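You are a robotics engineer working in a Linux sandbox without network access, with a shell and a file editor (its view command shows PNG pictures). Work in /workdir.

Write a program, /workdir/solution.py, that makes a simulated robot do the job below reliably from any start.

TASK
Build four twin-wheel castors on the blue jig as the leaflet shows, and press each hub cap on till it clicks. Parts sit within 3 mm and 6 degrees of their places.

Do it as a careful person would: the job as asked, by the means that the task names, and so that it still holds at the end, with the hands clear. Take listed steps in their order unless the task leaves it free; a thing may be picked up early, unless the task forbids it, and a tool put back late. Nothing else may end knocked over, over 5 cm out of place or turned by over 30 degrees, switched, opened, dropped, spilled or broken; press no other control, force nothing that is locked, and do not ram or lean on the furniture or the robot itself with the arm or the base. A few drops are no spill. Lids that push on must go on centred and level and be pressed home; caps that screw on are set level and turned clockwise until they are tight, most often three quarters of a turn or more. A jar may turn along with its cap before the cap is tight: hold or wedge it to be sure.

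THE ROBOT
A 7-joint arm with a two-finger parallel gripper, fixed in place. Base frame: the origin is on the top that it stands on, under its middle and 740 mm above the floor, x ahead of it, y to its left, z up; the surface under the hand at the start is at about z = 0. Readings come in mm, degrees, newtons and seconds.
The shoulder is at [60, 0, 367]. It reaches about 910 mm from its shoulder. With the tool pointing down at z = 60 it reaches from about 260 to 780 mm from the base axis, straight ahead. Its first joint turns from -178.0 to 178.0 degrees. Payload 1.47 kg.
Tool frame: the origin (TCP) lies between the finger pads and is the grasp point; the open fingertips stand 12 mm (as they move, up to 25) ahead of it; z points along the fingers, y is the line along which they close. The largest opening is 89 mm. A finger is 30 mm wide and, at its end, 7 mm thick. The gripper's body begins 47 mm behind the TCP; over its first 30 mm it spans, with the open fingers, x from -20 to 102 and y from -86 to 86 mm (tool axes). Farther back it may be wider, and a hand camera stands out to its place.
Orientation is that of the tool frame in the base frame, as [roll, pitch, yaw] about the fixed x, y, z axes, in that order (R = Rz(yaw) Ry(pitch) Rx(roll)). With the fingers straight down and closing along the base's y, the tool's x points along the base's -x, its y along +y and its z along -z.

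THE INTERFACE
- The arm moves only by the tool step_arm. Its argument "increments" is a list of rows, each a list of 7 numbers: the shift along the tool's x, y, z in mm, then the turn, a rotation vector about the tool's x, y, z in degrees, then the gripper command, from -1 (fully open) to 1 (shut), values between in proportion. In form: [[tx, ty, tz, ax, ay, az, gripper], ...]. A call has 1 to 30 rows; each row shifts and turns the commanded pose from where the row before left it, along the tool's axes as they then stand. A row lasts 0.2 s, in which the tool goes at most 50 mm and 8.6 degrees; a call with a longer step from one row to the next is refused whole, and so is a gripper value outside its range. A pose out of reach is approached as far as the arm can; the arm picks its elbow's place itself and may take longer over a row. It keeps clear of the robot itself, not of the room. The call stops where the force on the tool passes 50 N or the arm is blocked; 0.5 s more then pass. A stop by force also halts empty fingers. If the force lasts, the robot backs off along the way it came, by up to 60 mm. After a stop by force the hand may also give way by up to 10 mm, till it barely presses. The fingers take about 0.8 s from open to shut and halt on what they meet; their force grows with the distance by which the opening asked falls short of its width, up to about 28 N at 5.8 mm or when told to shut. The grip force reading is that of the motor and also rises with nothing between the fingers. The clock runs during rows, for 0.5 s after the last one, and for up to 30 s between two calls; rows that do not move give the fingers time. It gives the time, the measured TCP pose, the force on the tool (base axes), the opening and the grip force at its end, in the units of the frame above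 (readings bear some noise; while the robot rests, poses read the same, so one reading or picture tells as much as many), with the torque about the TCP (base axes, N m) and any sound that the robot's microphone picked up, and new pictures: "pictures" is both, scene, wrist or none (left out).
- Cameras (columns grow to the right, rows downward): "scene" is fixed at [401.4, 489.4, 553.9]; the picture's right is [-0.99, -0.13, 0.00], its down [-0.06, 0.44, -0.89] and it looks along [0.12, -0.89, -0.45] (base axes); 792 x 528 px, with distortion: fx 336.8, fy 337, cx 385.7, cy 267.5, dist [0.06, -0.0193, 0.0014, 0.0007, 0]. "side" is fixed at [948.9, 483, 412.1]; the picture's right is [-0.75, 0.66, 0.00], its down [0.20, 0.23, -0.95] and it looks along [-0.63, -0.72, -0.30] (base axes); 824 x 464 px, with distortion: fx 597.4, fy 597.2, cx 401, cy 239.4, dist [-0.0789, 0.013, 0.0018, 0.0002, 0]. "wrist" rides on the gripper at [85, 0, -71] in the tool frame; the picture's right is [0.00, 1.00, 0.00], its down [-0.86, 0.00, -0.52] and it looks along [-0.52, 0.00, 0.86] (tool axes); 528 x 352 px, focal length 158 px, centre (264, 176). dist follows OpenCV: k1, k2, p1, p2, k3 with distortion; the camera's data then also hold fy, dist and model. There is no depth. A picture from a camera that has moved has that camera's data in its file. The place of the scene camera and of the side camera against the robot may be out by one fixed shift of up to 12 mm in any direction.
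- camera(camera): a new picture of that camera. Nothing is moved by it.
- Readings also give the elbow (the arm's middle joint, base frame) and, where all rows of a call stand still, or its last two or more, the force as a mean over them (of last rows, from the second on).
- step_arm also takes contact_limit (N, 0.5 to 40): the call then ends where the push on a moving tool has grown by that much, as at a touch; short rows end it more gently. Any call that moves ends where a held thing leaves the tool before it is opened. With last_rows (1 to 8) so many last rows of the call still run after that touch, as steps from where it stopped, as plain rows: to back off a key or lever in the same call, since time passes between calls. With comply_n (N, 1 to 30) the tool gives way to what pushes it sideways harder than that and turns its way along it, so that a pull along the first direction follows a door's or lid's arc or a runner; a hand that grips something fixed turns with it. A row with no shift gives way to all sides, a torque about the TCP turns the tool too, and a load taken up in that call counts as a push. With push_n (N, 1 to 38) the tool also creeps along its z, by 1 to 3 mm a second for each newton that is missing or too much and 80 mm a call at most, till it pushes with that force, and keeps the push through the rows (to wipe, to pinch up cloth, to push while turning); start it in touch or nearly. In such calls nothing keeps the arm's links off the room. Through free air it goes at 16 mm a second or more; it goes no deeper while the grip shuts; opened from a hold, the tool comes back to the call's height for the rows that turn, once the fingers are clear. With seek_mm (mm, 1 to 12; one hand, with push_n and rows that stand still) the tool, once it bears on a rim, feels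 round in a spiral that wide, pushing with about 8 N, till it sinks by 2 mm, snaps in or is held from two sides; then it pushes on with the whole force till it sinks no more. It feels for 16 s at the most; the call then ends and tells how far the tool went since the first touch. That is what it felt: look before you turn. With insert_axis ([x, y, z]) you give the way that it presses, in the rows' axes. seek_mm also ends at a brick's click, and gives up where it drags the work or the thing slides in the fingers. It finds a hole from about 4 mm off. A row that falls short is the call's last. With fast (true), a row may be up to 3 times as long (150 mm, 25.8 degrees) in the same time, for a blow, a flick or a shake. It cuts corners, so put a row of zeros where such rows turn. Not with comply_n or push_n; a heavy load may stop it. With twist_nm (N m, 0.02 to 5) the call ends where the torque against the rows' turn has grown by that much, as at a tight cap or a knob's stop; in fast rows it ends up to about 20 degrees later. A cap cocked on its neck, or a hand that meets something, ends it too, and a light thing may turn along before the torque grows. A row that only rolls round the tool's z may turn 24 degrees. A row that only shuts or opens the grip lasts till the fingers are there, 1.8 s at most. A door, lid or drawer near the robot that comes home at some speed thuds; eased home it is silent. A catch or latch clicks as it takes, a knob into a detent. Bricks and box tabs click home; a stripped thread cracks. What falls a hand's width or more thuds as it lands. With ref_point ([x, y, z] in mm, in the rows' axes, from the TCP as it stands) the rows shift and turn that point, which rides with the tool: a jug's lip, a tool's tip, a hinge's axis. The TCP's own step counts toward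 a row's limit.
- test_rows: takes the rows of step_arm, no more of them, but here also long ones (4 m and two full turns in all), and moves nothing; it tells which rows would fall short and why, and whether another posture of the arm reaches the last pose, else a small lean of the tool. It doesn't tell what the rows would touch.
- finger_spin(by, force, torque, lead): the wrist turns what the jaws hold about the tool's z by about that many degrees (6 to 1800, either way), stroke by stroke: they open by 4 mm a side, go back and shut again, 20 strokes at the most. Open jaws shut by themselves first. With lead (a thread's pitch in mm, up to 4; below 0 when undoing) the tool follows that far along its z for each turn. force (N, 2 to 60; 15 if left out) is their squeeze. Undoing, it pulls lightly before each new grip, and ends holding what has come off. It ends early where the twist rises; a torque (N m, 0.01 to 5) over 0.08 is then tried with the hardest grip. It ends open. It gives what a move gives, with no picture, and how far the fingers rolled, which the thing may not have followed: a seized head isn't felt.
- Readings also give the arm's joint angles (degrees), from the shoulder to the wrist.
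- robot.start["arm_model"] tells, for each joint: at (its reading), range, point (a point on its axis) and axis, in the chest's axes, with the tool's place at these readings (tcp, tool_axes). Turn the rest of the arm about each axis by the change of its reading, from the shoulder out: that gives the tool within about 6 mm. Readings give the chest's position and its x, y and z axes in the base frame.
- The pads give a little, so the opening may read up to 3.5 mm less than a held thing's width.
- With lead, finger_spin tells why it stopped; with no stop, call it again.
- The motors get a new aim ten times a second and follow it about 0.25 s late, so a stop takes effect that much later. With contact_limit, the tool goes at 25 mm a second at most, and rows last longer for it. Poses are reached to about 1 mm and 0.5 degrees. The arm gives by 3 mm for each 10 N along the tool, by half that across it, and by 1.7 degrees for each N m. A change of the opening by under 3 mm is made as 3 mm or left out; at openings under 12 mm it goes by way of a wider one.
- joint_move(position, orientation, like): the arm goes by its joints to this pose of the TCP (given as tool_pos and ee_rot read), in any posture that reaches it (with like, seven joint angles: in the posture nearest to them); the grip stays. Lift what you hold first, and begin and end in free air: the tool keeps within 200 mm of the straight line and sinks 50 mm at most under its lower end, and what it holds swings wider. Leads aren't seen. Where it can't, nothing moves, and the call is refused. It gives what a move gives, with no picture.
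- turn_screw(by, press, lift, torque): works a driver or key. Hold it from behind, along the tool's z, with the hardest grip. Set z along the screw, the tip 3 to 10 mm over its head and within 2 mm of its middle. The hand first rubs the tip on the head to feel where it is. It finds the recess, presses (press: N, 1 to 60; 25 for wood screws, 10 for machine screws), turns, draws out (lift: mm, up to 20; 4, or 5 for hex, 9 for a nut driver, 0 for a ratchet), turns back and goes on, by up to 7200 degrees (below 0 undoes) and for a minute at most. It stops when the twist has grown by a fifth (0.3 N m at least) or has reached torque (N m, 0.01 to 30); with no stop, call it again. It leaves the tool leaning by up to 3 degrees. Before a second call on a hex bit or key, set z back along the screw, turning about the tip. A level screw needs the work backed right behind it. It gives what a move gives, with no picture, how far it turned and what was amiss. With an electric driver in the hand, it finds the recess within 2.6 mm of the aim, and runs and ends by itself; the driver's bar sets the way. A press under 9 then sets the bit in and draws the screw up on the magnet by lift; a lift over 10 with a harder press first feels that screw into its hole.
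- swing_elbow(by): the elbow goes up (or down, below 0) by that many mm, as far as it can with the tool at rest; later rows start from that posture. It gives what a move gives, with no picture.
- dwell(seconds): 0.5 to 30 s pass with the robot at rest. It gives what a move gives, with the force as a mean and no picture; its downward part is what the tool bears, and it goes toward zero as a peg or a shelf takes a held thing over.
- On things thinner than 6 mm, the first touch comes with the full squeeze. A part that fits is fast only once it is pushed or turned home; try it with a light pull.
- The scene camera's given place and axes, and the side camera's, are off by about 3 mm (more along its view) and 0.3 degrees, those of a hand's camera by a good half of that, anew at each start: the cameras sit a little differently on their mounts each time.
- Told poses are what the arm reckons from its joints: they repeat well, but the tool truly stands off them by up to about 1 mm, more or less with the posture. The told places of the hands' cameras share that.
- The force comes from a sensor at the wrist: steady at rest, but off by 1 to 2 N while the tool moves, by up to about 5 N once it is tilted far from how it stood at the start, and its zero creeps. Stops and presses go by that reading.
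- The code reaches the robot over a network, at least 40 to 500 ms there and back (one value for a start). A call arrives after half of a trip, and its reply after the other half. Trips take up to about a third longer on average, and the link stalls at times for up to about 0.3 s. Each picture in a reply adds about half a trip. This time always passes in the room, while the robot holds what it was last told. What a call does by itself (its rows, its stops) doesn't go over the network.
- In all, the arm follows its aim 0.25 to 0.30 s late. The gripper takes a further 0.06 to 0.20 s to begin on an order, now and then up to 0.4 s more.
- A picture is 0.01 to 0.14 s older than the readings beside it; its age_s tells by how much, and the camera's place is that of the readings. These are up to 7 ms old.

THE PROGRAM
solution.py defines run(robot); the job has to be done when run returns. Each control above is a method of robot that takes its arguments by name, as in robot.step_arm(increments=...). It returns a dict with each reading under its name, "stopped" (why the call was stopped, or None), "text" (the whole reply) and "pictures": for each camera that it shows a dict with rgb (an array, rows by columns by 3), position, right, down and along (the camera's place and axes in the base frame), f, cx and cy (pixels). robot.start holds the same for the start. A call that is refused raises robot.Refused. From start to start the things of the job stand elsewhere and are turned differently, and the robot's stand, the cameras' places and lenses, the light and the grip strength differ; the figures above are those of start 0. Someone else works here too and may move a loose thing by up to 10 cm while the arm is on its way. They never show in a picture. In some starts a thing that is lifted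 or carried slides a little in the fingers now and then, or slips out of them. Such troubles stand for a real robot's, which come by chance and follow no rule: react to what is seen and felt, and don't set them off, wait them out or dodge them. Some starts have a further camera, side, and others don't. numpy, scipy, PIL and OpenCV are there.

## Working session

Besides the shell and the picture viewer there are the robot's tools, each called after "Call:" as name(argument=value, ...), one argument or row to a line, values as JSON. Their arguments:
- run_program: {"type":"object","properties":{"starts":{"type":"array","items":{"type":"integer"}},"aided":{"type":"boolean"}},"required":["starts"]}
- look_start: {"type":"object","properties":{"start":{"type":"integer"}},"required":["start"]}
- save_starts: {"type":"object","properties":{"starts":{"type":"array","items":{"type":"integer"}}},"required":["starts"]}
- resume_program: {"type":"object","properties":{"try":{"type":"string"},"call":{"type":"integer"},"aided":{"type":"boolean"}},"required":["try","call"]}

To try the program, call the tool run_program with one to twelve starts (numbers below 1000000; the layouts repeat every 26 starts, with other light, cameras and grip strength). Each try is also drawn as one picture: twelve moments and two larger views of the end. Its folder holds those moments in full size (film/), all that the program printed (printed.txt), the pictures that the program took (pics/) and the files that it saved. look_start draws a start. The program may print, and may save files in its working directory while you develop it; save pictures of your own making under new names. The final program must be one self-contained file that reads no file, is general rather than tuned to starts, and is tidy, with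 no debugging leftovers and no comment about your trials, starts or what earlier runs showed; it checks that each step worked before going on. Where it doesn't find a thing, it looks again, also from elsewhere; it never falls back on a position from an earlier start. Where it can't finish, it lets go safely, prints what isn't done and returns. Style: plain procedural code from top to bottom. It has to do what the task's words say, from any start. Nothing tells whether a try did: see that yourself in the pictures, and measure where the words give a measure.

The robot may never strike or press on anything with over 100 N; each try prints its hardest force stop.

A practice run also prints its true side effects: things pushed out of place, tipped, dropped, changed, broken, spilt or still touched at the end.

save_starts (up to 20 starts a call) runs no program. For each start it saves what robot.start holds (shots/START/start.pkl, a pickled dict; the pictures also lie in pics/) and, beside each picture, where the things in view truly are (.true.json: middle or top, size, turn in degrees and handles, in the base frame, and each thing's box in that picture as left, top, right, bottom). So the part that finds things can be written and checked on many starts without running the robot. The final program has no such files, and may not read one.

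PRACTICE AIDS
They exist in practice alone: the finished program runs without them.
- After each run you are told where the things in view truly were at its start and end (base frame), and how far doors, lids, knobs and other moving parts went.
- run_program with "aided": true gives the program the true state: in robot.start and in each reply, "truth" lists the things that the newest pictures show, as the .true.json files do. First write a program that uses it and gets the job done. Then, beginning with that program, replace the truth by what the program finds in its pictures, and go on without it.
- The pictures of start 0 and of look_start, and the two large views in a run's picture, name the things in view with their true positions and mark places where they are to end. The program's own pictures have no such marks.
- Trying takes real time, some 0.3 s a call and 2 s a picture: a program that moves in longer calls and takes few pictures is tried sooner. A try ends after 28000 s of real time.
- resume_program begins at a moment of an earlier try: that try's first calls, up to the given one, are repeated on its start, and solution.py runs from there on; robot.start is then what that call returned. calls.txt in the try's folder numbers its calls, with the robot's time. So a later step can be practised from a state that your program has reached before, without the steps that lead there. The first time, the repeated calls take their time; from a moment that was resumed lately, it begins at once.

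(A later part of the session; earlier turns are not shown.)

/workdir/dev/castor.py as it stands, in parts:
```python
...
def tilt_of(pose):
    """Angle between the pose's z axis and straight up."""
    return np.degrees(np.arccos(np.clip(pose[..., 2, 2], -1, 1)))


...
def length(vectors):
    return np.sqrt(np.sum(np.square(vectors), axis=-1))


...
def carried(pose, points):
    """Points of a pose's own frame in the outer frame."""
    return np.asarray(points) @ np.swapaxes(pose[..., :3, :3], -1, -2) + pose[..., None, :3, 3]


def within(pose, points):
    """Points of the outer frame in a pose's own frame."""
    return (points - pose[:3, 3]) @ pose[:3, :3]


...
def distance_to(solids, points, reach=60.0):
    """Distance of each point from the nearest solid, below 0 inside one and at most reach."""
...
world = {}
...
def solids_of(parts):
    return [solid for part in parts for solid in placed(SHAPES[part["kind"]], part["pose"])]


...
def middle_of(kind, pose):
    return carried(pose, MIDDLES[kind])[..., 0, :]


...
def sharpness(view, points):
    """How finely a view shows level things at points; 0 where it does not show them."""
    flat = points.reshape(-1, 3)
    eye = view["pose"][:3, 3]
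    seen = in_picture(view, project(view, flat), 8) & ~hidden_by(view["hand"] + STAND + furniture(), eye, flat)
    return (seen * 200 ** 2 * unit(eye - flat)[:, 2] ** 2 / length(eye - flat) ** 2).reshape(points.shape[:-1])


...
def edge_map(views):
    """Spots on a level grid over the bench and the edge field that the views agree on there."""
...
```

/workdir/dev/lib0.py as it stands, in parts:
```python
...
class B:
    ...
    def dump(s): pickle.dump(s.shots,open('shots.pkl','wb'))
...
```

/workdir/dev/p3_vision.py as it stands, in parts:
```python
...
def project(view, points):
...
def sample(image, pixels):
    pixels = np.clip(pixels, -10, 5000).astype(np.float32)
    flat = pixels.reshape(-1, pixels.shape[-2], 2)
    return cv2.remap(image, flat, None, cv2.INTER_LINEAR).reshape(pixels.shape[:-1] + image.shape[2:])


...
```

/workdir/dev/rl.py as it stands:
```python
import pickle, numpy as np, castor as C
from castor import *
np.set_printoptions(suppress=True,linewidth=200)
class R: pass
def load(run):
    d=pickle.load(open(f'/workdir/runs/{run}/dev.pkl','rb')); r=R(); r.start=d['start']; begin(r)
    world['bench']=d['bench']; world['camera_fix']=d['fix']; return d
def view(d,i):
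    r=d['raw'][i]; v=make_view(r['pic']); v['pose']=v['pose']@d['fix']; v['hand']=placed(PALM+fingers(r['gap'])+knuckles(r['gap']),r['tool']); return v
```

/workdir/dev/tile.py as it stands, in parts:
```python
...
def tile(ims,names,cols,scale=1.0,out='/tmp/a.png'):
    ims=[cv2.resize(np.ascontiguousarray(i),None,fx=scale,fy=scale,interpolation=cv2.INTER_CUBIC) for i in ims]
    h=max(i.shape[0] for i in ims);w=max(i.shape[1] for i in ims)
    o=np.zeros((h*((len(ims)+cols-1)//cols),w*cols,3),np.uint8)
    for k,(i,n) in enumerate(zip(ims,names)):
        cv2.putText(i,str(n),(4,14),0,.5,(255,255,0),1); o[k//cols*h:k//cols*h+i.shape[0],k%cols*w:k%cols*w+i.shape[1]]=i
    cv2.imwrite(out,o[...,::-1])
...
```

```bash
cd /workdir/dev && sed -n 15,100p ../runs/027_start37/log.txt | cut -c1-200; cat show.py tile.py
```

```text
 188.7 v19 grip pin 8.1 28.2 [ 0.  -0.2  0.6]
 196.7 v19 DROPPED pin [-46.  45.  61.]
 199.2 v19 TROUBLE RuntimeError('test drop pin') 
 224.0 v22 check 1 -> 1 [   0.   83.  -69.  -98. -183.] [-0.4  0. ] -0.0 | true-est [0.5, -1.0, 0.0]
 245.9 v25 check 0 -> 0 [   0.  -11. -144. -147. -186.] [-0.1 -0.2] 0.0 | true-est [-4.7, -93.0, 0.0]
 268.8 v28 check 0 -> 0 [   0.  -13. -149. -158. -207.] [-0.3 -0.2] 0.0 | true-est [-88.4, -24.9, 0.0]
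 291.0 v31 check 0 -> 0 [   0.  -18. -149. -160. -214.] [-0.  -0.4] 0.0 | true-est [-79.7, -103.8, 0.0]
 405.9 v46 insp pin 0.25 -> pin 0.46 tilt 99.0 [-58. 139.  17.]
 405.9 v46 STOCK lacking [0, 0, 0, 0] fix [-1.2 -1.   1.5]
 405.9 v46 PLAN 1 pin [656. 383.   9.] cost 13.4 [-3.  0. -0.] [-3.  0. -0.] 30
 414.0 v47 track pin 0.63 [-0.3 -0.9 -0. ] [-0.  0. -0.] | true-est [0.7, 0.6, -0.0]
 421.5 v47 grip pin 8.1 27.5 [ 0.  -0.2  0.3]
 430.6 v48 held pin [0.45 0.47] [ 0.5 -0.7  0. ] [ 0.7 -0.7  0.1] [-0.1 -0.5 -0. ] [-0.1 -1.1 -0. ]  | true-est [0.2, 0.5, 0.3]
 439.0 v48 feel [0.1 0.1 0.2] [-0.1 -0.1  1.2]
 442.0 v49 held pin [0.5 0.5] [ 0.3 -0.4  0. ] [ 0.4 -0.3  0. ] [ 0.  -0.2  0. ] [ 0.  -0.5  0. ]  | true-est [-0.4, 1.3, 1.2]
 444.5 v49 pocket [-0.05 -0.41] 0.62
 447.7 v49 tap [ 0.12 -0.46  1.2 ] F [-0.2  0.2 -0.5] c [-8. 18.  0.]
 449.3 v49 seated [ 0.22 -0.26 -0.8 ] [-0.1  0.   0.7]
 452.5 v50 check 0 -> 1 [  0.  24. -27. -28. -53.] [ 0.4 -0.5] 0.0 | true-est [-0.7, 0.8, 0.0]
 452.5 v50 PLAN 2 pin [163. -98.   9.] cost 29.8 [ 42. -13.  15.] [ 0. -0. 20.] 0
 461.5 v51 track pin 0.56 [-0.4 -0.1 -0. ] [-0.  0. -0.] | true-est [-0.8, 0.7, 0.0]
 469.1 v51 grip pin 8.1 28.0 [-0.1  0.1 -0.2]
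 477.6 v52 held pin [0.5  0.47] [-0.  -0.4  0. ] [ 4.1 -0.4 -3.3] [-0.  -0.3 -0. ] [-0.  -4.8 -0. ]  | true-est [-0.4, 0.3, 0.3]
 485.9 v52 feel [0.2 0.3 0.9] [-0.2 -0.1  1.2]
 488.9 v53 held pin [0.52 0.54] [ 0.8 -0.2  0. ] [ 1.1 -0.2  0. ] [-0.  -0.6  0. ] [-0.  -1.4  0. ]  | true-est [-1.4, 0.4, 1.0]
 491.4 v53 pocket [-0.25 -0.72] 0.72
 494.6 v53 tap [ 0.03 -0.38  3.27] F [-2.2 -0.5  6.2] c [18.  7. -0.]
 498.4 v53 tap [-1.26  0.34  0.96] F [-0.4 -0.6  0. ] c [25. 88. -0.]
 499.6 v53 seated [-1.16  0.04 -0.34] [ 0.  -0.3  0.3]
 503.1 v54 check 0 -> 1 [  0.  22. -37. -44. -84.] [-0.6 -0.6] -0.0 | true-est [-0.6, 0.5, 0.0]
 503.1 v54 TROUBLE RuntimeError('no pin can be reached') 
 528.0 v57 check 1 -> 1 [   0.   85.  -73. -100. -180.] [-0.2 -0.1] -0.0 | true-est [0.3, -1.0, 0.0]
 550.1 v60 check 1 -> 1 [   0.   87.  -68.  -94. -173.] [ 0.9 -0.5] 0.0 | true-est [0.8, -0.2, -0.0]
 573.2 v63 check 1 -> 1 [   0.   75.  -81. -115. -186.] [ 0.3 -0.1] 0.0 | true-est [0.7, -0.8, 0.0]
 595.9 v66 check 0 -> 0 [   0.  -16. -151. -161. -212.] [ 0.  -0.5] 0.0 | true-est [-89.9, -11.1, 0.0]
 710.0 v81 insp pin 0.28 -> pin 0.14 tilt 99.0 [ 96. 376.  17.]
 734.7 v84 insp pin 0.27 -> pin 0.18 tilt 99.0 [ 18. 375.  17.]
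 760.8 v87 insp pin 0.25 -> pin 0.23 tilt 99.0 [ 141. -343.   17.]
 782.5 v90 insp pin 0.25 -> pin 0.17 tilt 99.0 [  95. -147.   17.]
 802.7 v93 insp pin 0.23 -> pin 0.09 tilt 99.0 [-353. -163.    8.]
 826.3 v96 insp pin 0.23 -> pin 0.18 tilt 99.0 [  21. -119.   32.]
 881.3 v107 TROUBLE RuntimeError('a place cannot be looked at') 
 925.7 v110 check 1 -> 1 [   0.   81.  -73. -101. -184.] [-0.2  0. ] 0.0 | true-est [0.4, -1.1, 0.0]
 947.7 v113 check 1 -> 1 [   0.   88.  -70. -101. -167.] [ 1.  -0.3] 0.0 | true-est [0.8, -0.4, -0.0]
 970.8 v116 check 1 -> 1 [   0.   85.  -78. -112. -190.] [ 0.3 -0.2] 0.0 | true-est [0.6, -0.7, 0.0]
 993.4 v119 check 0 -> 0 [   0.  -21. -151. -164. -212.] [-0.1 -0.5] 0.0 | true-est [-89.9, -10.6, 0.0]
1113.4 v134 insp pin 0.26 -> pin 0.11 tilt 99.0 [103. 369.  17.]
1137.2 v137 insp pin 0.24 -> pin 0.14 tilt 99.0 [  -1. -130.   17.]
1160.9 v140 insp pin 0.24 -> pin 0.24 tilt 99.0 [ 141. -344.   17.]
1182.8 v143 insp pin 0.23 -> pin 0.18 tilt 99.0 [ 104. -153.   17.]
1206.0 v146 insp pin 0.23 -> pin 0.18 tilt 99.0 [ 62. -92.  22.]
1228.8 v149 insp pin 0.21 -> pin 0.17 tilt 99.0 [69. 87. 33.]
1334.5 v164 insp pin 0.25 -> pin 0.2 tilt 99.0 [ 63. -90.  33.]
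1358.9 v167 insp pin 0.23 -> pin 0.2 tilt 99.0 [ 17. 375.  16.]
1383.7 v170 insp pin 0.22 -> pin 0.16 tilt 99.0 [   4. -125.   17.]
1406.7 v173 insp pin 0.21 -> pin 0.2 tilt 99.0 [  97. -161.   17.]
1406.7 v173 STOCK lacking [1, 0, 0, 0] fix [-1.2 -1.   1.5]
1406.7 v173 TROUBLE RuntimeError('no pin was found') 
1434.4 v176 check 1 -> 1 [   0.   86.  -71.  -98. -181.] [-0.2 -0. ] 0.0 | true-est [0.3, -1.0, 0.0]
1456.5 v179 check 1 -> 1 [   0.   90.  -71. -103. -183.] [ 0.8 -0.4] -0.0 | true-est [0.9, -0.2, -0.0]
1479.4 v182 check 1 -> 1 [   0.   69.  -86. -119. -194.] [ 0.3 -0.2] 0.0 | true-est [0.6, -0.7, 0.0]
1501.9 v185 check 0 -> 0 [   0.  -17. -151. -162. -217.] [-0.1 -0.4] 0.0 | true-est [-89.8, -11.1, 0.0]
1621.3 v200 insp pin 0.28 -> pin 0.17 tilt 99.0 [71. 87. 33.]
1645.0 v203 insp pin 0.27 -> pin 0.14 tilt 99.0 [107. 369.  17.]
1668.9 v206 insp pin 0.25 -> pin 0.14 tilt 99.0 [   3. -132.   17.]
1692.8 v209 insp pin 0.22 -> pin 0.23 tilt 99.0 [ 62. -95.  27.]
1715.8 v212 insp pin 0.22 -> pin 0.11 tilt 99.0 [-354. -165.    8.]
1822.5 v227 insp pin 0.39 -> cap 0.08 tilt 94.0 [-435. -223.   12.]
1822.5 v227 TROUBLE RuntimeError('a place cannot be looked at') 
1854.2 v230 check 1 -> 1 [   0.   84.  -78. -100. -185.] [-0.4  0.1] -0.0 | true-est [0.6, -1.0, 0.0]
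1876.3 v233 check 1 -> 1 [   0.   79.  -77. -100. -177.] [ 0.8 -0.4] 0.0 | true-est [0.9, -0.3, -0.0]
1899.5 v236 check 1 -> 1 [   0.   76.  -85. -113. -191.] [ 0.1 -0.4] 0.0 | true-est [0.6, -0.4, 0.0]
1922.2 v239 check 0 -> 0 [   0.  -11. -148. -163. -214.] [ 0.  -0.5] 0.0 | true-est [-90.0, -10.7, 0.0]
2035.6 v254 insp pin 0.27 -> pin 0.15 tilt 99.0 [ 97. 376.  17.]
2060.7 v257 insp pin 0.25 -> pin 0.17 tilt 99.0 [ 17. 375.  17.]
2086.5 v260 insp pin 0.24 -> pin 0.18 tilt 99.0 [  21. -119.   32.]
2110.1 v263 insp pin 0.24 -> pin 0.25 tilt 99.0 [  94. -148.   17.]
2132.8 v266 insp pin 0.23 -> pin 0.14 tilt 99.0 [ 111. -372.   17.]
2157.9 v269 insp pin 0.23 -> pin 0.1 tilt 99.0 [-353. -168.    8.]
2220.0 v280 TROUBLE RuntimeError('a place cannot be looked at') 
from castor import *
import tile
def crop(view,spot,items=(),half=45,size=200,blockers=[],draw=True):
    c=project(view,np.asarray(spot,float)[None])[0]; d=within(view['pose'],np.asarray(spot,float)[None])[0,2]
    r=half*view['focal'][0]/d; k=size/(2*r)
    M=np.array([[k,0,size/2-k*c[0]],[0,k,size/2-k*c[1]]])
    im=cv2.warpAffine(view['image'],M,(size,size),flags=cv2.INTER_CUBIC).clip(0,255).astype(np.uint8)
    if draw:
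        for kind,pose in items:
            _,px,_=expected_edges(kind,pose,view,blockers)
            for q in (px-c)*k+size/2: cv2.circle(im,(int(round(q[0])),int(round(q[1]))),0 if size<260 else 1,(0,255,0),-1)
    return im
import sys,pickle,numpy as np,cv2
def tile(ims,names,cols,scale=1.0,out='/tmp/a.png'):
    ims=[cv2.resize(np.ascontiguousarray(i),None,fx=scale,fy=scale,interpolation=cv2.INTER_CUBIC) for i in ims]
    h=max(i.shape[0] for i in ims);w=max(i.shape[1] for i in ims)
    o=np.zeros((h*((len(ims)+cols-1)//cols),w*cols,3),np.uint8)
    for k,(i,n) in enumerate(zip(ims,names)):
        cv2.putText(i,str(n),(4,14),0,.5,(255,255,0),1); o[k//cols*h:k//cols*h+i.shape[0],k%cols*w:k%cols*w+i.shape[1]]=i
    cv2.imwrite(out,o[...,::-1])
if __name__=='__main__':
    s=pickle.load(open(sys.argv[1],'rb')); ns=sys.argv[4:] or list(s)
    tile([s[n]['rgb'] for n in ns],ns,int(sys.argv[2]),float(sys.argv[3]))
```

```bash
cd /workdir/dev && cat > t_rod2.py <<'EOF'
from rl import *
import glob,os
for f in sorted(glob.glob('/workdir/runs/*/dev.pkl')):
    run=f.split('/')[-2]
    try: d=pickle.load(open(f,'rb'))
    except Exception as e: continue
    if 'stocks' not in d or not d.get('bench') is not None: continue
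    prev=0
    for n,loose in d['stocks']:
        T={}
        for r in d['raw'][max(prev,n-30):n]:
            for x in r.get('truth') or []:
                if x['name']=='axle pin' and x['centre'][2]<36 and abs(x['centre'][2]-30)>0.6: T[tuple(np.round(np.array(x['centre'])/10))]=x['centre']
        if T: print(run,prev,n,[within(d['bench'],np.array(c)).round().tolist() for c in T.values()],[(within(d['bench'],middle_of('pin',p['pose'])).round().tolist(),round(p['score'],2)) for p in loose if p['kind']=='pin' and tilt_of(p['pose'])>45])
        prev=n
EOF
OMP_NUM_THREADS=1 python t_rod2.py
```

```text
020_start5 0 18 [[-29.0, 414.0, 8.0]] [([-29.0, 415.0, 8.0], np.float64(0.61))]
020_start5 18 57 [[-29.0, 414.0, 8.0]] [([-29.0, 415.0, 8.0], np.float64(0.63))]
020_start5 57 84 [[-29.0, 414.0, 8.0]] [([-29.0, 415.0, 8.0], np.float64(0.62))]
020_start5 84 111 [[-29.0, 414.0, 8.0]] [([-28.0, 415.0, 8.0], np.float64(0.61))]
020_start5 111 138 [[-29.0, 414.0, 8.0]] [([-29.0, 416.0, 8.0], np.float64(0.62))]
022_start28 0 33 [[-190.0, 353.0, 8.0]] [([-190.0, 354.0, 8.0], np.float64(0.52))]
022_start30 0 18 [[43.0, 411.0, 8.0]] [([43.0, 414.0, 8.0], np.float64(0.57))]
022_start44 0 24 [[105.0, 417.0, 8.0], [53.0, 426.0, 8.0]] [([106.0, 418.0, 8.0], np.float64(0.59)), ([53.0, 428.0, 8.0], np.float64(0.53))]
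022_start49 0 36 [[15.0, 413.0, 8.0], [24.0, -412.0, 8.0]] [([14.0, 413.0, 8.0], np.float64(0.58)), ([21.0, -412.0, 8.0], np.float64(0.42))]
025_start41 0 21 [[83.0, 421.0, 8.0]] [([82.0, 421.0, 8.0], np.float64(0.67))]
025_start41 21 52 [[83.0, 421.0, 8.0]] [([83.0, 421.0, 8.0], np.float64(0.67))]
025_start41 52 98 [[83.0, 428.0, 8.0]] [([83.0, 428.0, 8.0], np.float64(0.64))]
025_start47 0 21 [[98.0, 417.0, 8.0], [21.0, -414.0, 8.0]] [([97.0, 419.0, 8.0], np.float64(0.65)), ([22.0, -415.0, 7.0], np.float64(0.54))]
025_start54 0 21 [[-189.0, 354.0, 8.0]] [([-190.0, 354.0, 8.0], np.float64(0.55))]
027_start37 15 47 [[-59.0, 137.0, 17.0]] [([-58.0, 139.0, 17.0], np.float64(0.46))]
027_start37 47 174 [[-59.0, 137.0, 17.0]] []
027_start38 0 21 [[-195.0, 279.0, 8.0]] [([-198.0, 278.0, 8.0], np.float64(0.54))]
027_start38 21 61 [[-195.0, 279.0, 8.0]] []
```

```bash
cd /workdir/dev && cat > t_rod3.py <<'EOF'
from rl import *
import sys
from multiprocessing import Pool
cv2.setNumThreads(1)
CASES=[('020_start5',3,15,[(-29,414)]),('022_start28',3,15,[(-190,353)]),('022_start30',3,15,[(43,411)]),('022_start44',3,15,[(105,417),(53,426)]),
 ('022_start49',3,15,[(15,413),(24,-412)]),('025_start41',3,15,[(83,421)]),('025_start47',3,15,[(98,417),(21,-414)]),('025_start54',3,15,[(-189,354)]),
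 ('027_start38',3,15,[(-195,279)]),('027_start37',32,44,[(-59,137)]),('027_start37',67,79,[(-59,137)]),('027_start37',120,132,[(-59,137)]),('027_start37',186,198,[(-59,137)]),('027_start37',240,252,[(-59,137)])]
def one(c):
    run,a,b,T=c; d=load(run); n,loose=min(d['stocks'],key=lambda s:abs(s[0]-b)+1000*(s[0]<b)) if any(s[0]>=b for s in d['stocks']) else d['stocks'][-1]
    world['loose']=[p for p in loose if tilt_of(p['pose'])<45]
    vs=[view(d,i) for i in range(a if a>3 else 0,b)]
    spots,field,step=edge_map(vs)
    pickle.dump((spots,field,step,world['loose'],d['bench'],T),open(f'/tmp/em_{run}_{a}.pkl','wb'))
if __name__=='__main__':
    with Pool(2) as p: p.map(one,CASES)
EOF
OMP_NUM_THREADS=1 python t_rod3.py; ls /tmp/em_*
```

```text
/tmp/em_020_start5_3.pkl
/tmp/em_022_start28_3.pkl
/tmp/em_022_start30_3.pkl
/tmp/em_022_start44_3.pkl
/tmp/em_022_start49_3.pkl
/tmp/em_025_start41_3.pkl
/tmp/em_025_start47_3.pkl
/tmp/em_025_start54_3.pkl
/tmp/em_027_start37_120.pkl
/tmp/em_027_start37_186.pkl
/tmp/em_027_start37_240.pkl
/tmp/em_027_start37_32.pkl
/tmp/em_027_start37_67.pkl
/tmp/em_027_start38_3.pkl
```

```bash
cd /workdir/dev && cat > t_rod4.py <<'EOF'
from rl import *
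import glob,tile
step=1.5
x, y = np.meshgrid(*[np.arange(-40, 41) * step] * 2)
def response(field,mask, direction):
    kernels = (mask * np.cos(2 * direction), mask * np.sin(2 * direction))
    return sum(cv2.filter2D(field[..., index], -1, kernels[index] / mask.sum()) for index in (0, 1))
def rod(field,full,turn,mode):
    along, across = x * np.cos(turn) + y * np.sin(turn), y * np.cos(turn) - x * np.sin(turn)
    R=lambda f,shift,half,wide: response(f,(np.abs(along - shift) < half) & (np.abs(across) < wide), turn + np.pi / 2)
    middle=R(field,0,24,7); ends=[R(full,s,9,24) for s in (-51,51)]
    return middle - 3 * np.maximum(np.max(ends, axis=0), 0)
ims=[];names=[]
for f in sorted(glob.glob('/tmp/em_*')):
    spots,field,step,loose,bench,T=pickle.load(open(f,'rb')); world['bench']=bench
    m=(distance_to(solids_of(loose),spots,10.)>5)[...,None].astype(np.float32)
    out=[]
    for mode,(a,b) in enumerate(((field,field),(field*m,field*m))):
        score=np.max([rod(a,b,t,mode) for t in np.radians(np.arange(0,180,15))],axis=0)
        peaks=(score==cv2.dilate(score,np.ones((21,21))))&(score>0.15)&(m[...,0]>0)
        P=within(bench,spots[peaks])[np.argsort(-score[peaks])][:,:2]; S=np.sort(score[peaks])[::-1]
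        o=[]
        for t in T:
            k=np.flatnonzero(length(P-t)<12); o.append((int(k[0]),round(float(S[k[0]]),2),round(float(length(P[k[0]]-t)))) if len(k) else None)
        out.append((len(P),o))
    print(f[8:],out)
    if '37_67' in f or '37_186' in f:
        im=np.dstack([length(field*m)*255,np.clip(score,0,1)*500,length(field)*120]).clip(0,255).astype(np.uint8); ims.append(im); names.append(f[8:])
tile.tile(ims,names,2,1.3)
EOF
OMP_NUM_THREADS=1 python t_rod4.py
```

```text
020_start5_3.pkl [(60, [(0, 0.62, 5)]), (60, [(0, 0.62, 5)])]
022_start28_3.pkl [(61, [(0, 0.56, 4)]), (59, [(0, 0.56, 4)])]
022_start30_3.pkl [(53, [(1, 0.53, 5)]), (53, [(1, 0.53, 5)])]
022_start44_3.pkl [(75, [(1, 0.66, 2), (0, 0.68, 2)]), (70, [(1, 0.66, 2), (0, 0.68, 2)])]
022_start49_3.pkl [(67, [(3, 0.58, 3), (0, 0.68, 2)]), (74, [(3, 0.58, 3), (0, 0.68, 2)])]
025_start41_3.pkl [(61, [(0, 0.69, 3)]), (66, [(0, 0.69, 3)])]
025_start47_3.pkl [(54, [(4, 0.56, 5), (0, 0.69, 2)]), (60, [(3, 0.56, 5), (0, 0.69, 2)])]
025_start54_3.pkl [(62, [(0, 0.67, 3)]), (70, [(0, 0.67, 3)])]
027_start37_120.pkl [(67, [None]), (78, [None])]
027_start37_186.pkl [(67, [None]), (75, [None])]
027_start37_240.pkl [(68, [None]), (74, [None])]
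027_start37_32.pkl [(72, [None]), (81, [None])]
027_start37_67.pkl [(66, [None]), (79, [None])]
027_start38_3.pkl [(54, [(0, 0.61, 6)]), (57, [(0, 0.61, 6)])]
```

View /tmp/a.png

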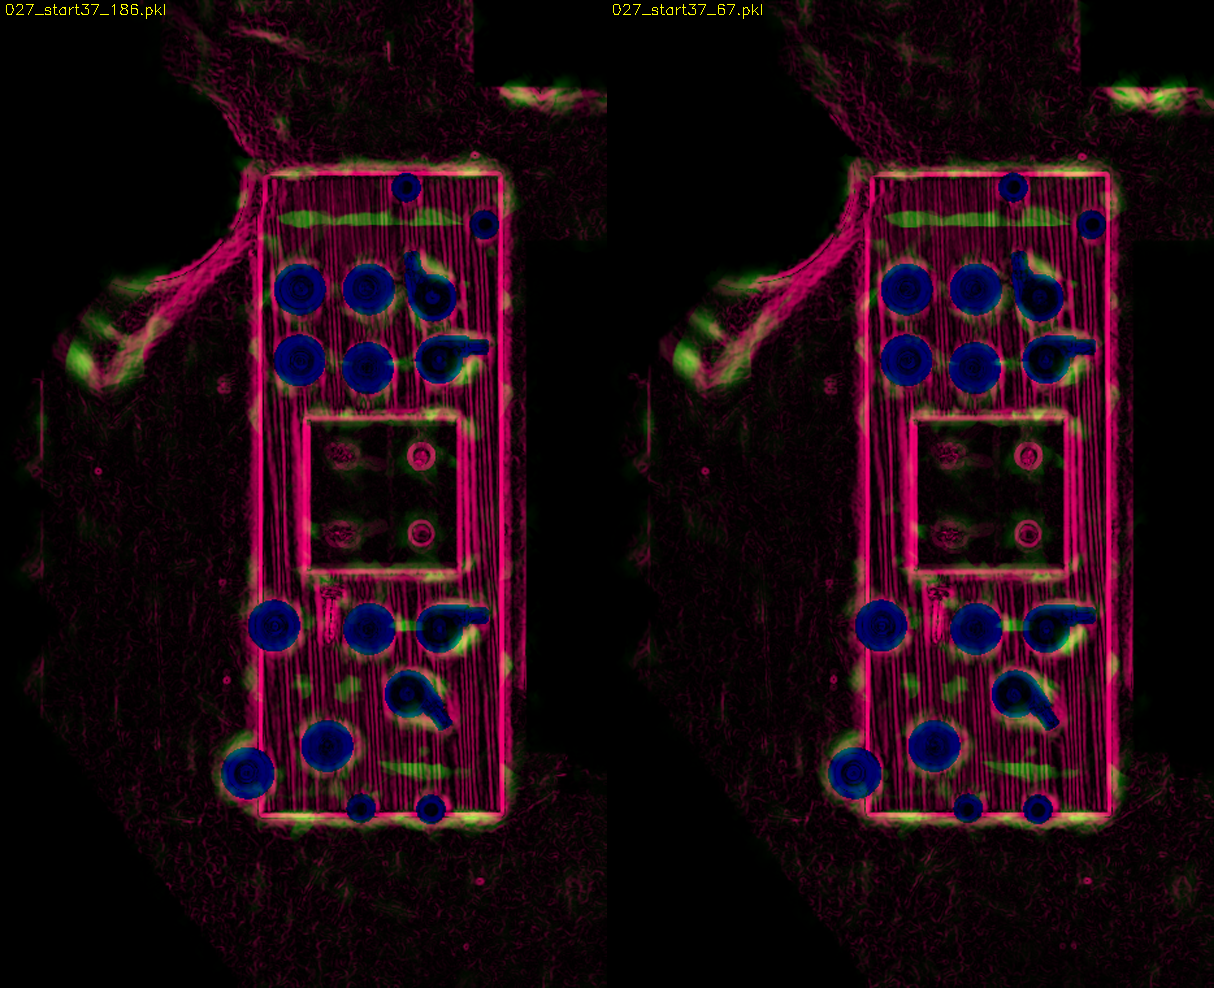

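```bash
cd /workdir/dev && cat > t_rod5.py <<'EOF'
from rl import *
from t_rod3 import CASES
import tile
from multiprocessing import Pool
cv2.setNumThreads(1)
def one(c):
    run,a,b,T=c; d=load(run)
    vs=[view(d,i) for i in range(a if a>3 else 0,b)]
    step=1.5
    across, along = np.meshgrid(np.arange(-440, 260, step), np.arange(-570, 570, step))
    spots = carried(world["bench"], np.dstack([across, along, np.full_like(along, 14)]))
    total, weights = 0, 0.01
    for v in vs:
        weight = cv2.erode(sharpness(v, spots[::4, ::4]), np.ones((3, 3)))
        weight = cv2.resize(weight, along.shape[::-1])[..., None]
        light = np.log(cv2.GaussianBlur(sample(v["image"], project(v, spots)), (0, 0), 0.7) + 15)
        total, weights = total + weight ** 2 * light, weights + weight ** 2
    L=total/weights
    pickle.dump(L.astype(np.float32),open(f'/tmp/cm_{run}_{a}.pkl','wb'))
    return L
if __name__=='__main__':
    with Pool(2) as p: Ls=p.map(one,CASES)
    ims=[];names=[]
    for k in (10,3):
        L=Ls[k][80:680,60:420]; ims+=[(np.exp(L)-15).clip(0,255).astype(np.uint8), np.dstack([((L[...,0]-L[...,2])*200+110).clip(0,255).astype(np.uint8)]*3)]; names+=[CASES[k][0]]*2
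    tile.tile(ims,names,4,1.1)
EOF
OMP_NUM_THREADS=1 python t_rod5.py
```

```text
(no output)
```

View /tmp/a.png

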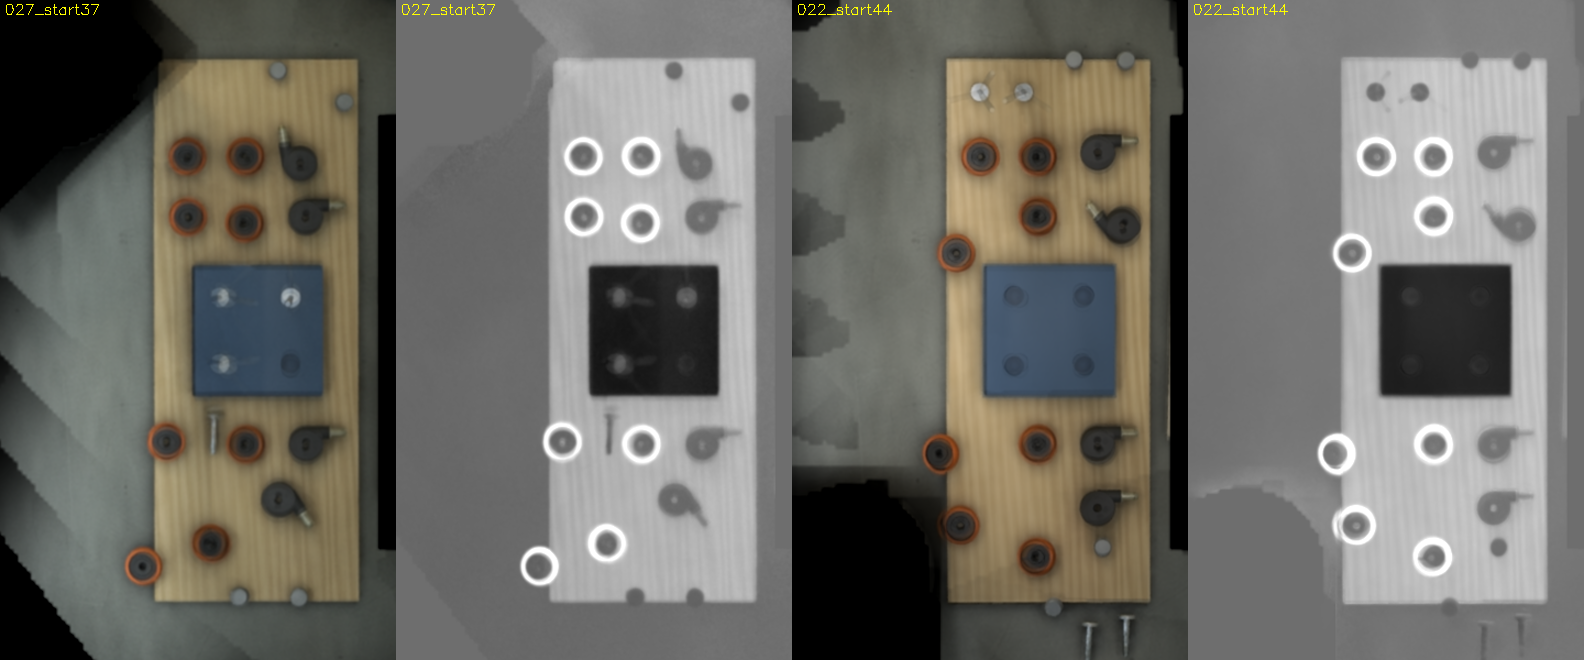

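```bash
cd /workdir/dev && cat > t_rod4.py <<'EOF'
from rl import *
import glob,tile
step=1.5
x, y = np.meshgrid(*[np.arange(-40, 41) * step] * 2)
def response(field,mask, direction):
    kernels = (mask * np.cos(2 * direction), mask * np.sin(2 * direction))
    return sum(cv2.filter2D(field[..., index], -1, kernels[index] / mask.sum()) for index in (0, 1))
def rod(field,L,turn):
    along, across = x * np.cos(turn) + y * np.sin(turn), y * np.cos(turn) - x * np.sin(turn)
    R=lambda f,shift,half,wide: response(f,(np.abs(along - shift) < half) & (np.abs(across) < wide), turn + np.pi / 2)
    middle=R(field,0,24,7); ends=[R(field,s,9,24) for s in (-51,51)]
    w=L[...,0]-L[...,2]
    l,m,r=(cv2.filter2D(w,-1,k/k.sum()) for k in ((np.abs(along)<26)&(np.abs(across-o)<3) for o in (-11,0,11)))
    return middle - 3 * np.maximum(np.max(ends, axis=0), 0), np.maximum(np.minimum(l,r)-m,m-np.maximum(l,r))
for f in sorted(glob.glob('/tmp/em_*')):
    spots,field,step,loose,bench,T=pickle.load(open(f,'rb')); world['bench']=bench; L=pickle.load(open(f.replace('em_','cm_'),'rb'))
    m=(distance_to(solids_of(loose),spots,10.)>5)
    out=[]
    S=np.array([rod(field,L,t) for t in np.radians(np.arange(0,180,15))])
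    for score,least in ((S[:,0].max(0),0.15),(S[:,1].max(0),0.05),((S[:,0].clip(0)+3*S[:,1].clip(0)).max(0),0.2)):
        peaks=(score==cv2.dilate(score,np.ones((21,21))))&(score>least)&m
        P=within(bench,spots[peaks])[np.argsort(-score[peaks])][:,:2]; V=np.sort(score[peaks])[::-1]
        o=[]
        for t in T:
            k=np.flatnonzero(length(P-t)<14); o.append((int(k[0]),round(float(V[k[0]]),2),round(float(length(P[k[0]]-t)))) if len(k) else None)
        out.append((len(P),o,V[[2,5]].round(2).tolist() if len(V)>5 else None))
    print(f[8:],*out,sep='\n    ')
EOF
OMP_NUM_THREADS=1 python t_rod4.py | sed 's/0000000[0-9]*//g; s/9999999[0-9]*/9/g'
```

```text
020_start5_3.pkl
    (60, [(0, 0.62, 5)], [0.5600000023841858, 0.4699999988079071])
    (21, [None], [0.11999999731779099, 0.109])
    (47, [(0, 0.75, 3)], [0.5600000023841858, 0.5099999904632568])
022_start28_3.pkl
    (61, [(0, 0.56, 4)], [0.5099999904632568, 0.38999998569488525])
    (19, [None], [0.15000000596046448, 0.11999999731779099])
    (35, [(0, 0.67, 4)], [0.5400000214576721, 0.44999998807907104])
022_start30_3.pkl
    (53, [(1, 0.53, 5)], [0.5099999904632568, 0.44999998807907104])
    (14, [(12, 0.06, 5)], [0.11999999731779099, 0.1])
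    (48, [(0, 0.7, 5)], [0.5799999833106995, 0.44999998807907104])
022_start44_3.pkl
    (75, [(1, 0.66, 2), (0, 0.68, 2)], [0.550000011920929, 0.4699999988079071])
    (17, [(12, 0.08, 3), (13, 0.08, 1)], [0.14, 0.12999999523162842])
    (59, [(1, 0.89, 2), (0, 0.91, 2)], [0.75, 0.5799999833106995])
022_start49_3.pkl
    (67, [(3, 0.58, 3), (0, 0.68, 2)], [0.6000000238418579, 0.5])
    (17, [None, (16, 0.05, 12)], [0.12999999523162842, 0.12999999523162842])
    (44, [(1, 0.69, 3), (0, 0.8, 4)], [0.6600000262260437, 0.5199999809265137])
025_start41_3.pkl
    (61, [(0, 0.69, 3)], [0.5099999904632568, 0.4300000071525574])
    (21, [(19, 0.06, 3)], [0.12999999523162842, 0.11999999731779099])
    (51, [(0, 0.86, 3)], [0.6100000143051147, 0.5400000214576721])
025_start47_3.pkl
    (54, [(4, 0.56, 5), (0, 0.69, 2)], [0.6299999952316284, 0.5299999713897705])
    (17, [(12, 0.06, 4), (11, 0.08, 9)], [0.15000000596046448, 0.11999999731779099])
    (51, [(2, 0.75, 5), (1, 0.89, 2)], [0.75, 0.6299999952316284])
025_start54_3.pkl
    (62, [(0, 0.67, 3)], [0.5699999928474426, 0.4300000071525574])
    (17, [None], [0.15000000596046448, 0.12999999523162842])
    (38, [(1, 0.71, 4)], [0.6299999952316284, 0.47999998927116394])
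027_start37_120.pkl
    (67, [None], [0.49000000953674316, 0.41999998688697815])
    (23, [(0, 0.27, 4)], [0.12999999523162842, 0.109])
    (57, [(0, 0.82, 4)], [0.550000011920929, 0.49000000953674316])
027_start37_186.pkl
    (67, [None], [0.5199999809265137, 0.46000000834465027])
    (22, [(0, 0.28, 4)], [0.14, 0.109])
    (63, [(0, 0.85, 4)], [0.5699999928474426, 0.5199999809265137])
027_start37_240.pkl
    (68, [None], [0.5400000214576721, 0.47999998927116394])
    (21, [(0, 0.28, 4)], [0.11999999731779099, 0.1])
    (64, [(0, 0.84, 4)], [0.5799999833106995, 0.5299999713897705])
027_start37_32.pkl
    (72, [None], [0.550000011920929, 0.41999998688697815])
    (16, [(0, 0.28, 4)], [0.14, 0.1])
    (53, [(0, 0.84, 4)], [0.5799999833106995, 0.550000011920929])
027_start37_67.pkl
    (66, [None], [0.5400000214576721, 0.46000000834465027])
    (23, [(0, 0.27, 4)], [0.11999999731779099, 0.109])
    (61, [(1, 0.82, 4)], [0.6100000143051147, 0.5400000214576721])
027_start38_3.pkl
    (54, [(0, 0.61, 6)], [0.44999998807907104, 0.4099999964237213])
    (15, [None], [0.12999999523162842, 0.11999999731779099])
    (45, [(1, 0.69, 5)], [0.6399999856948853, 0.44999998807907104])
```

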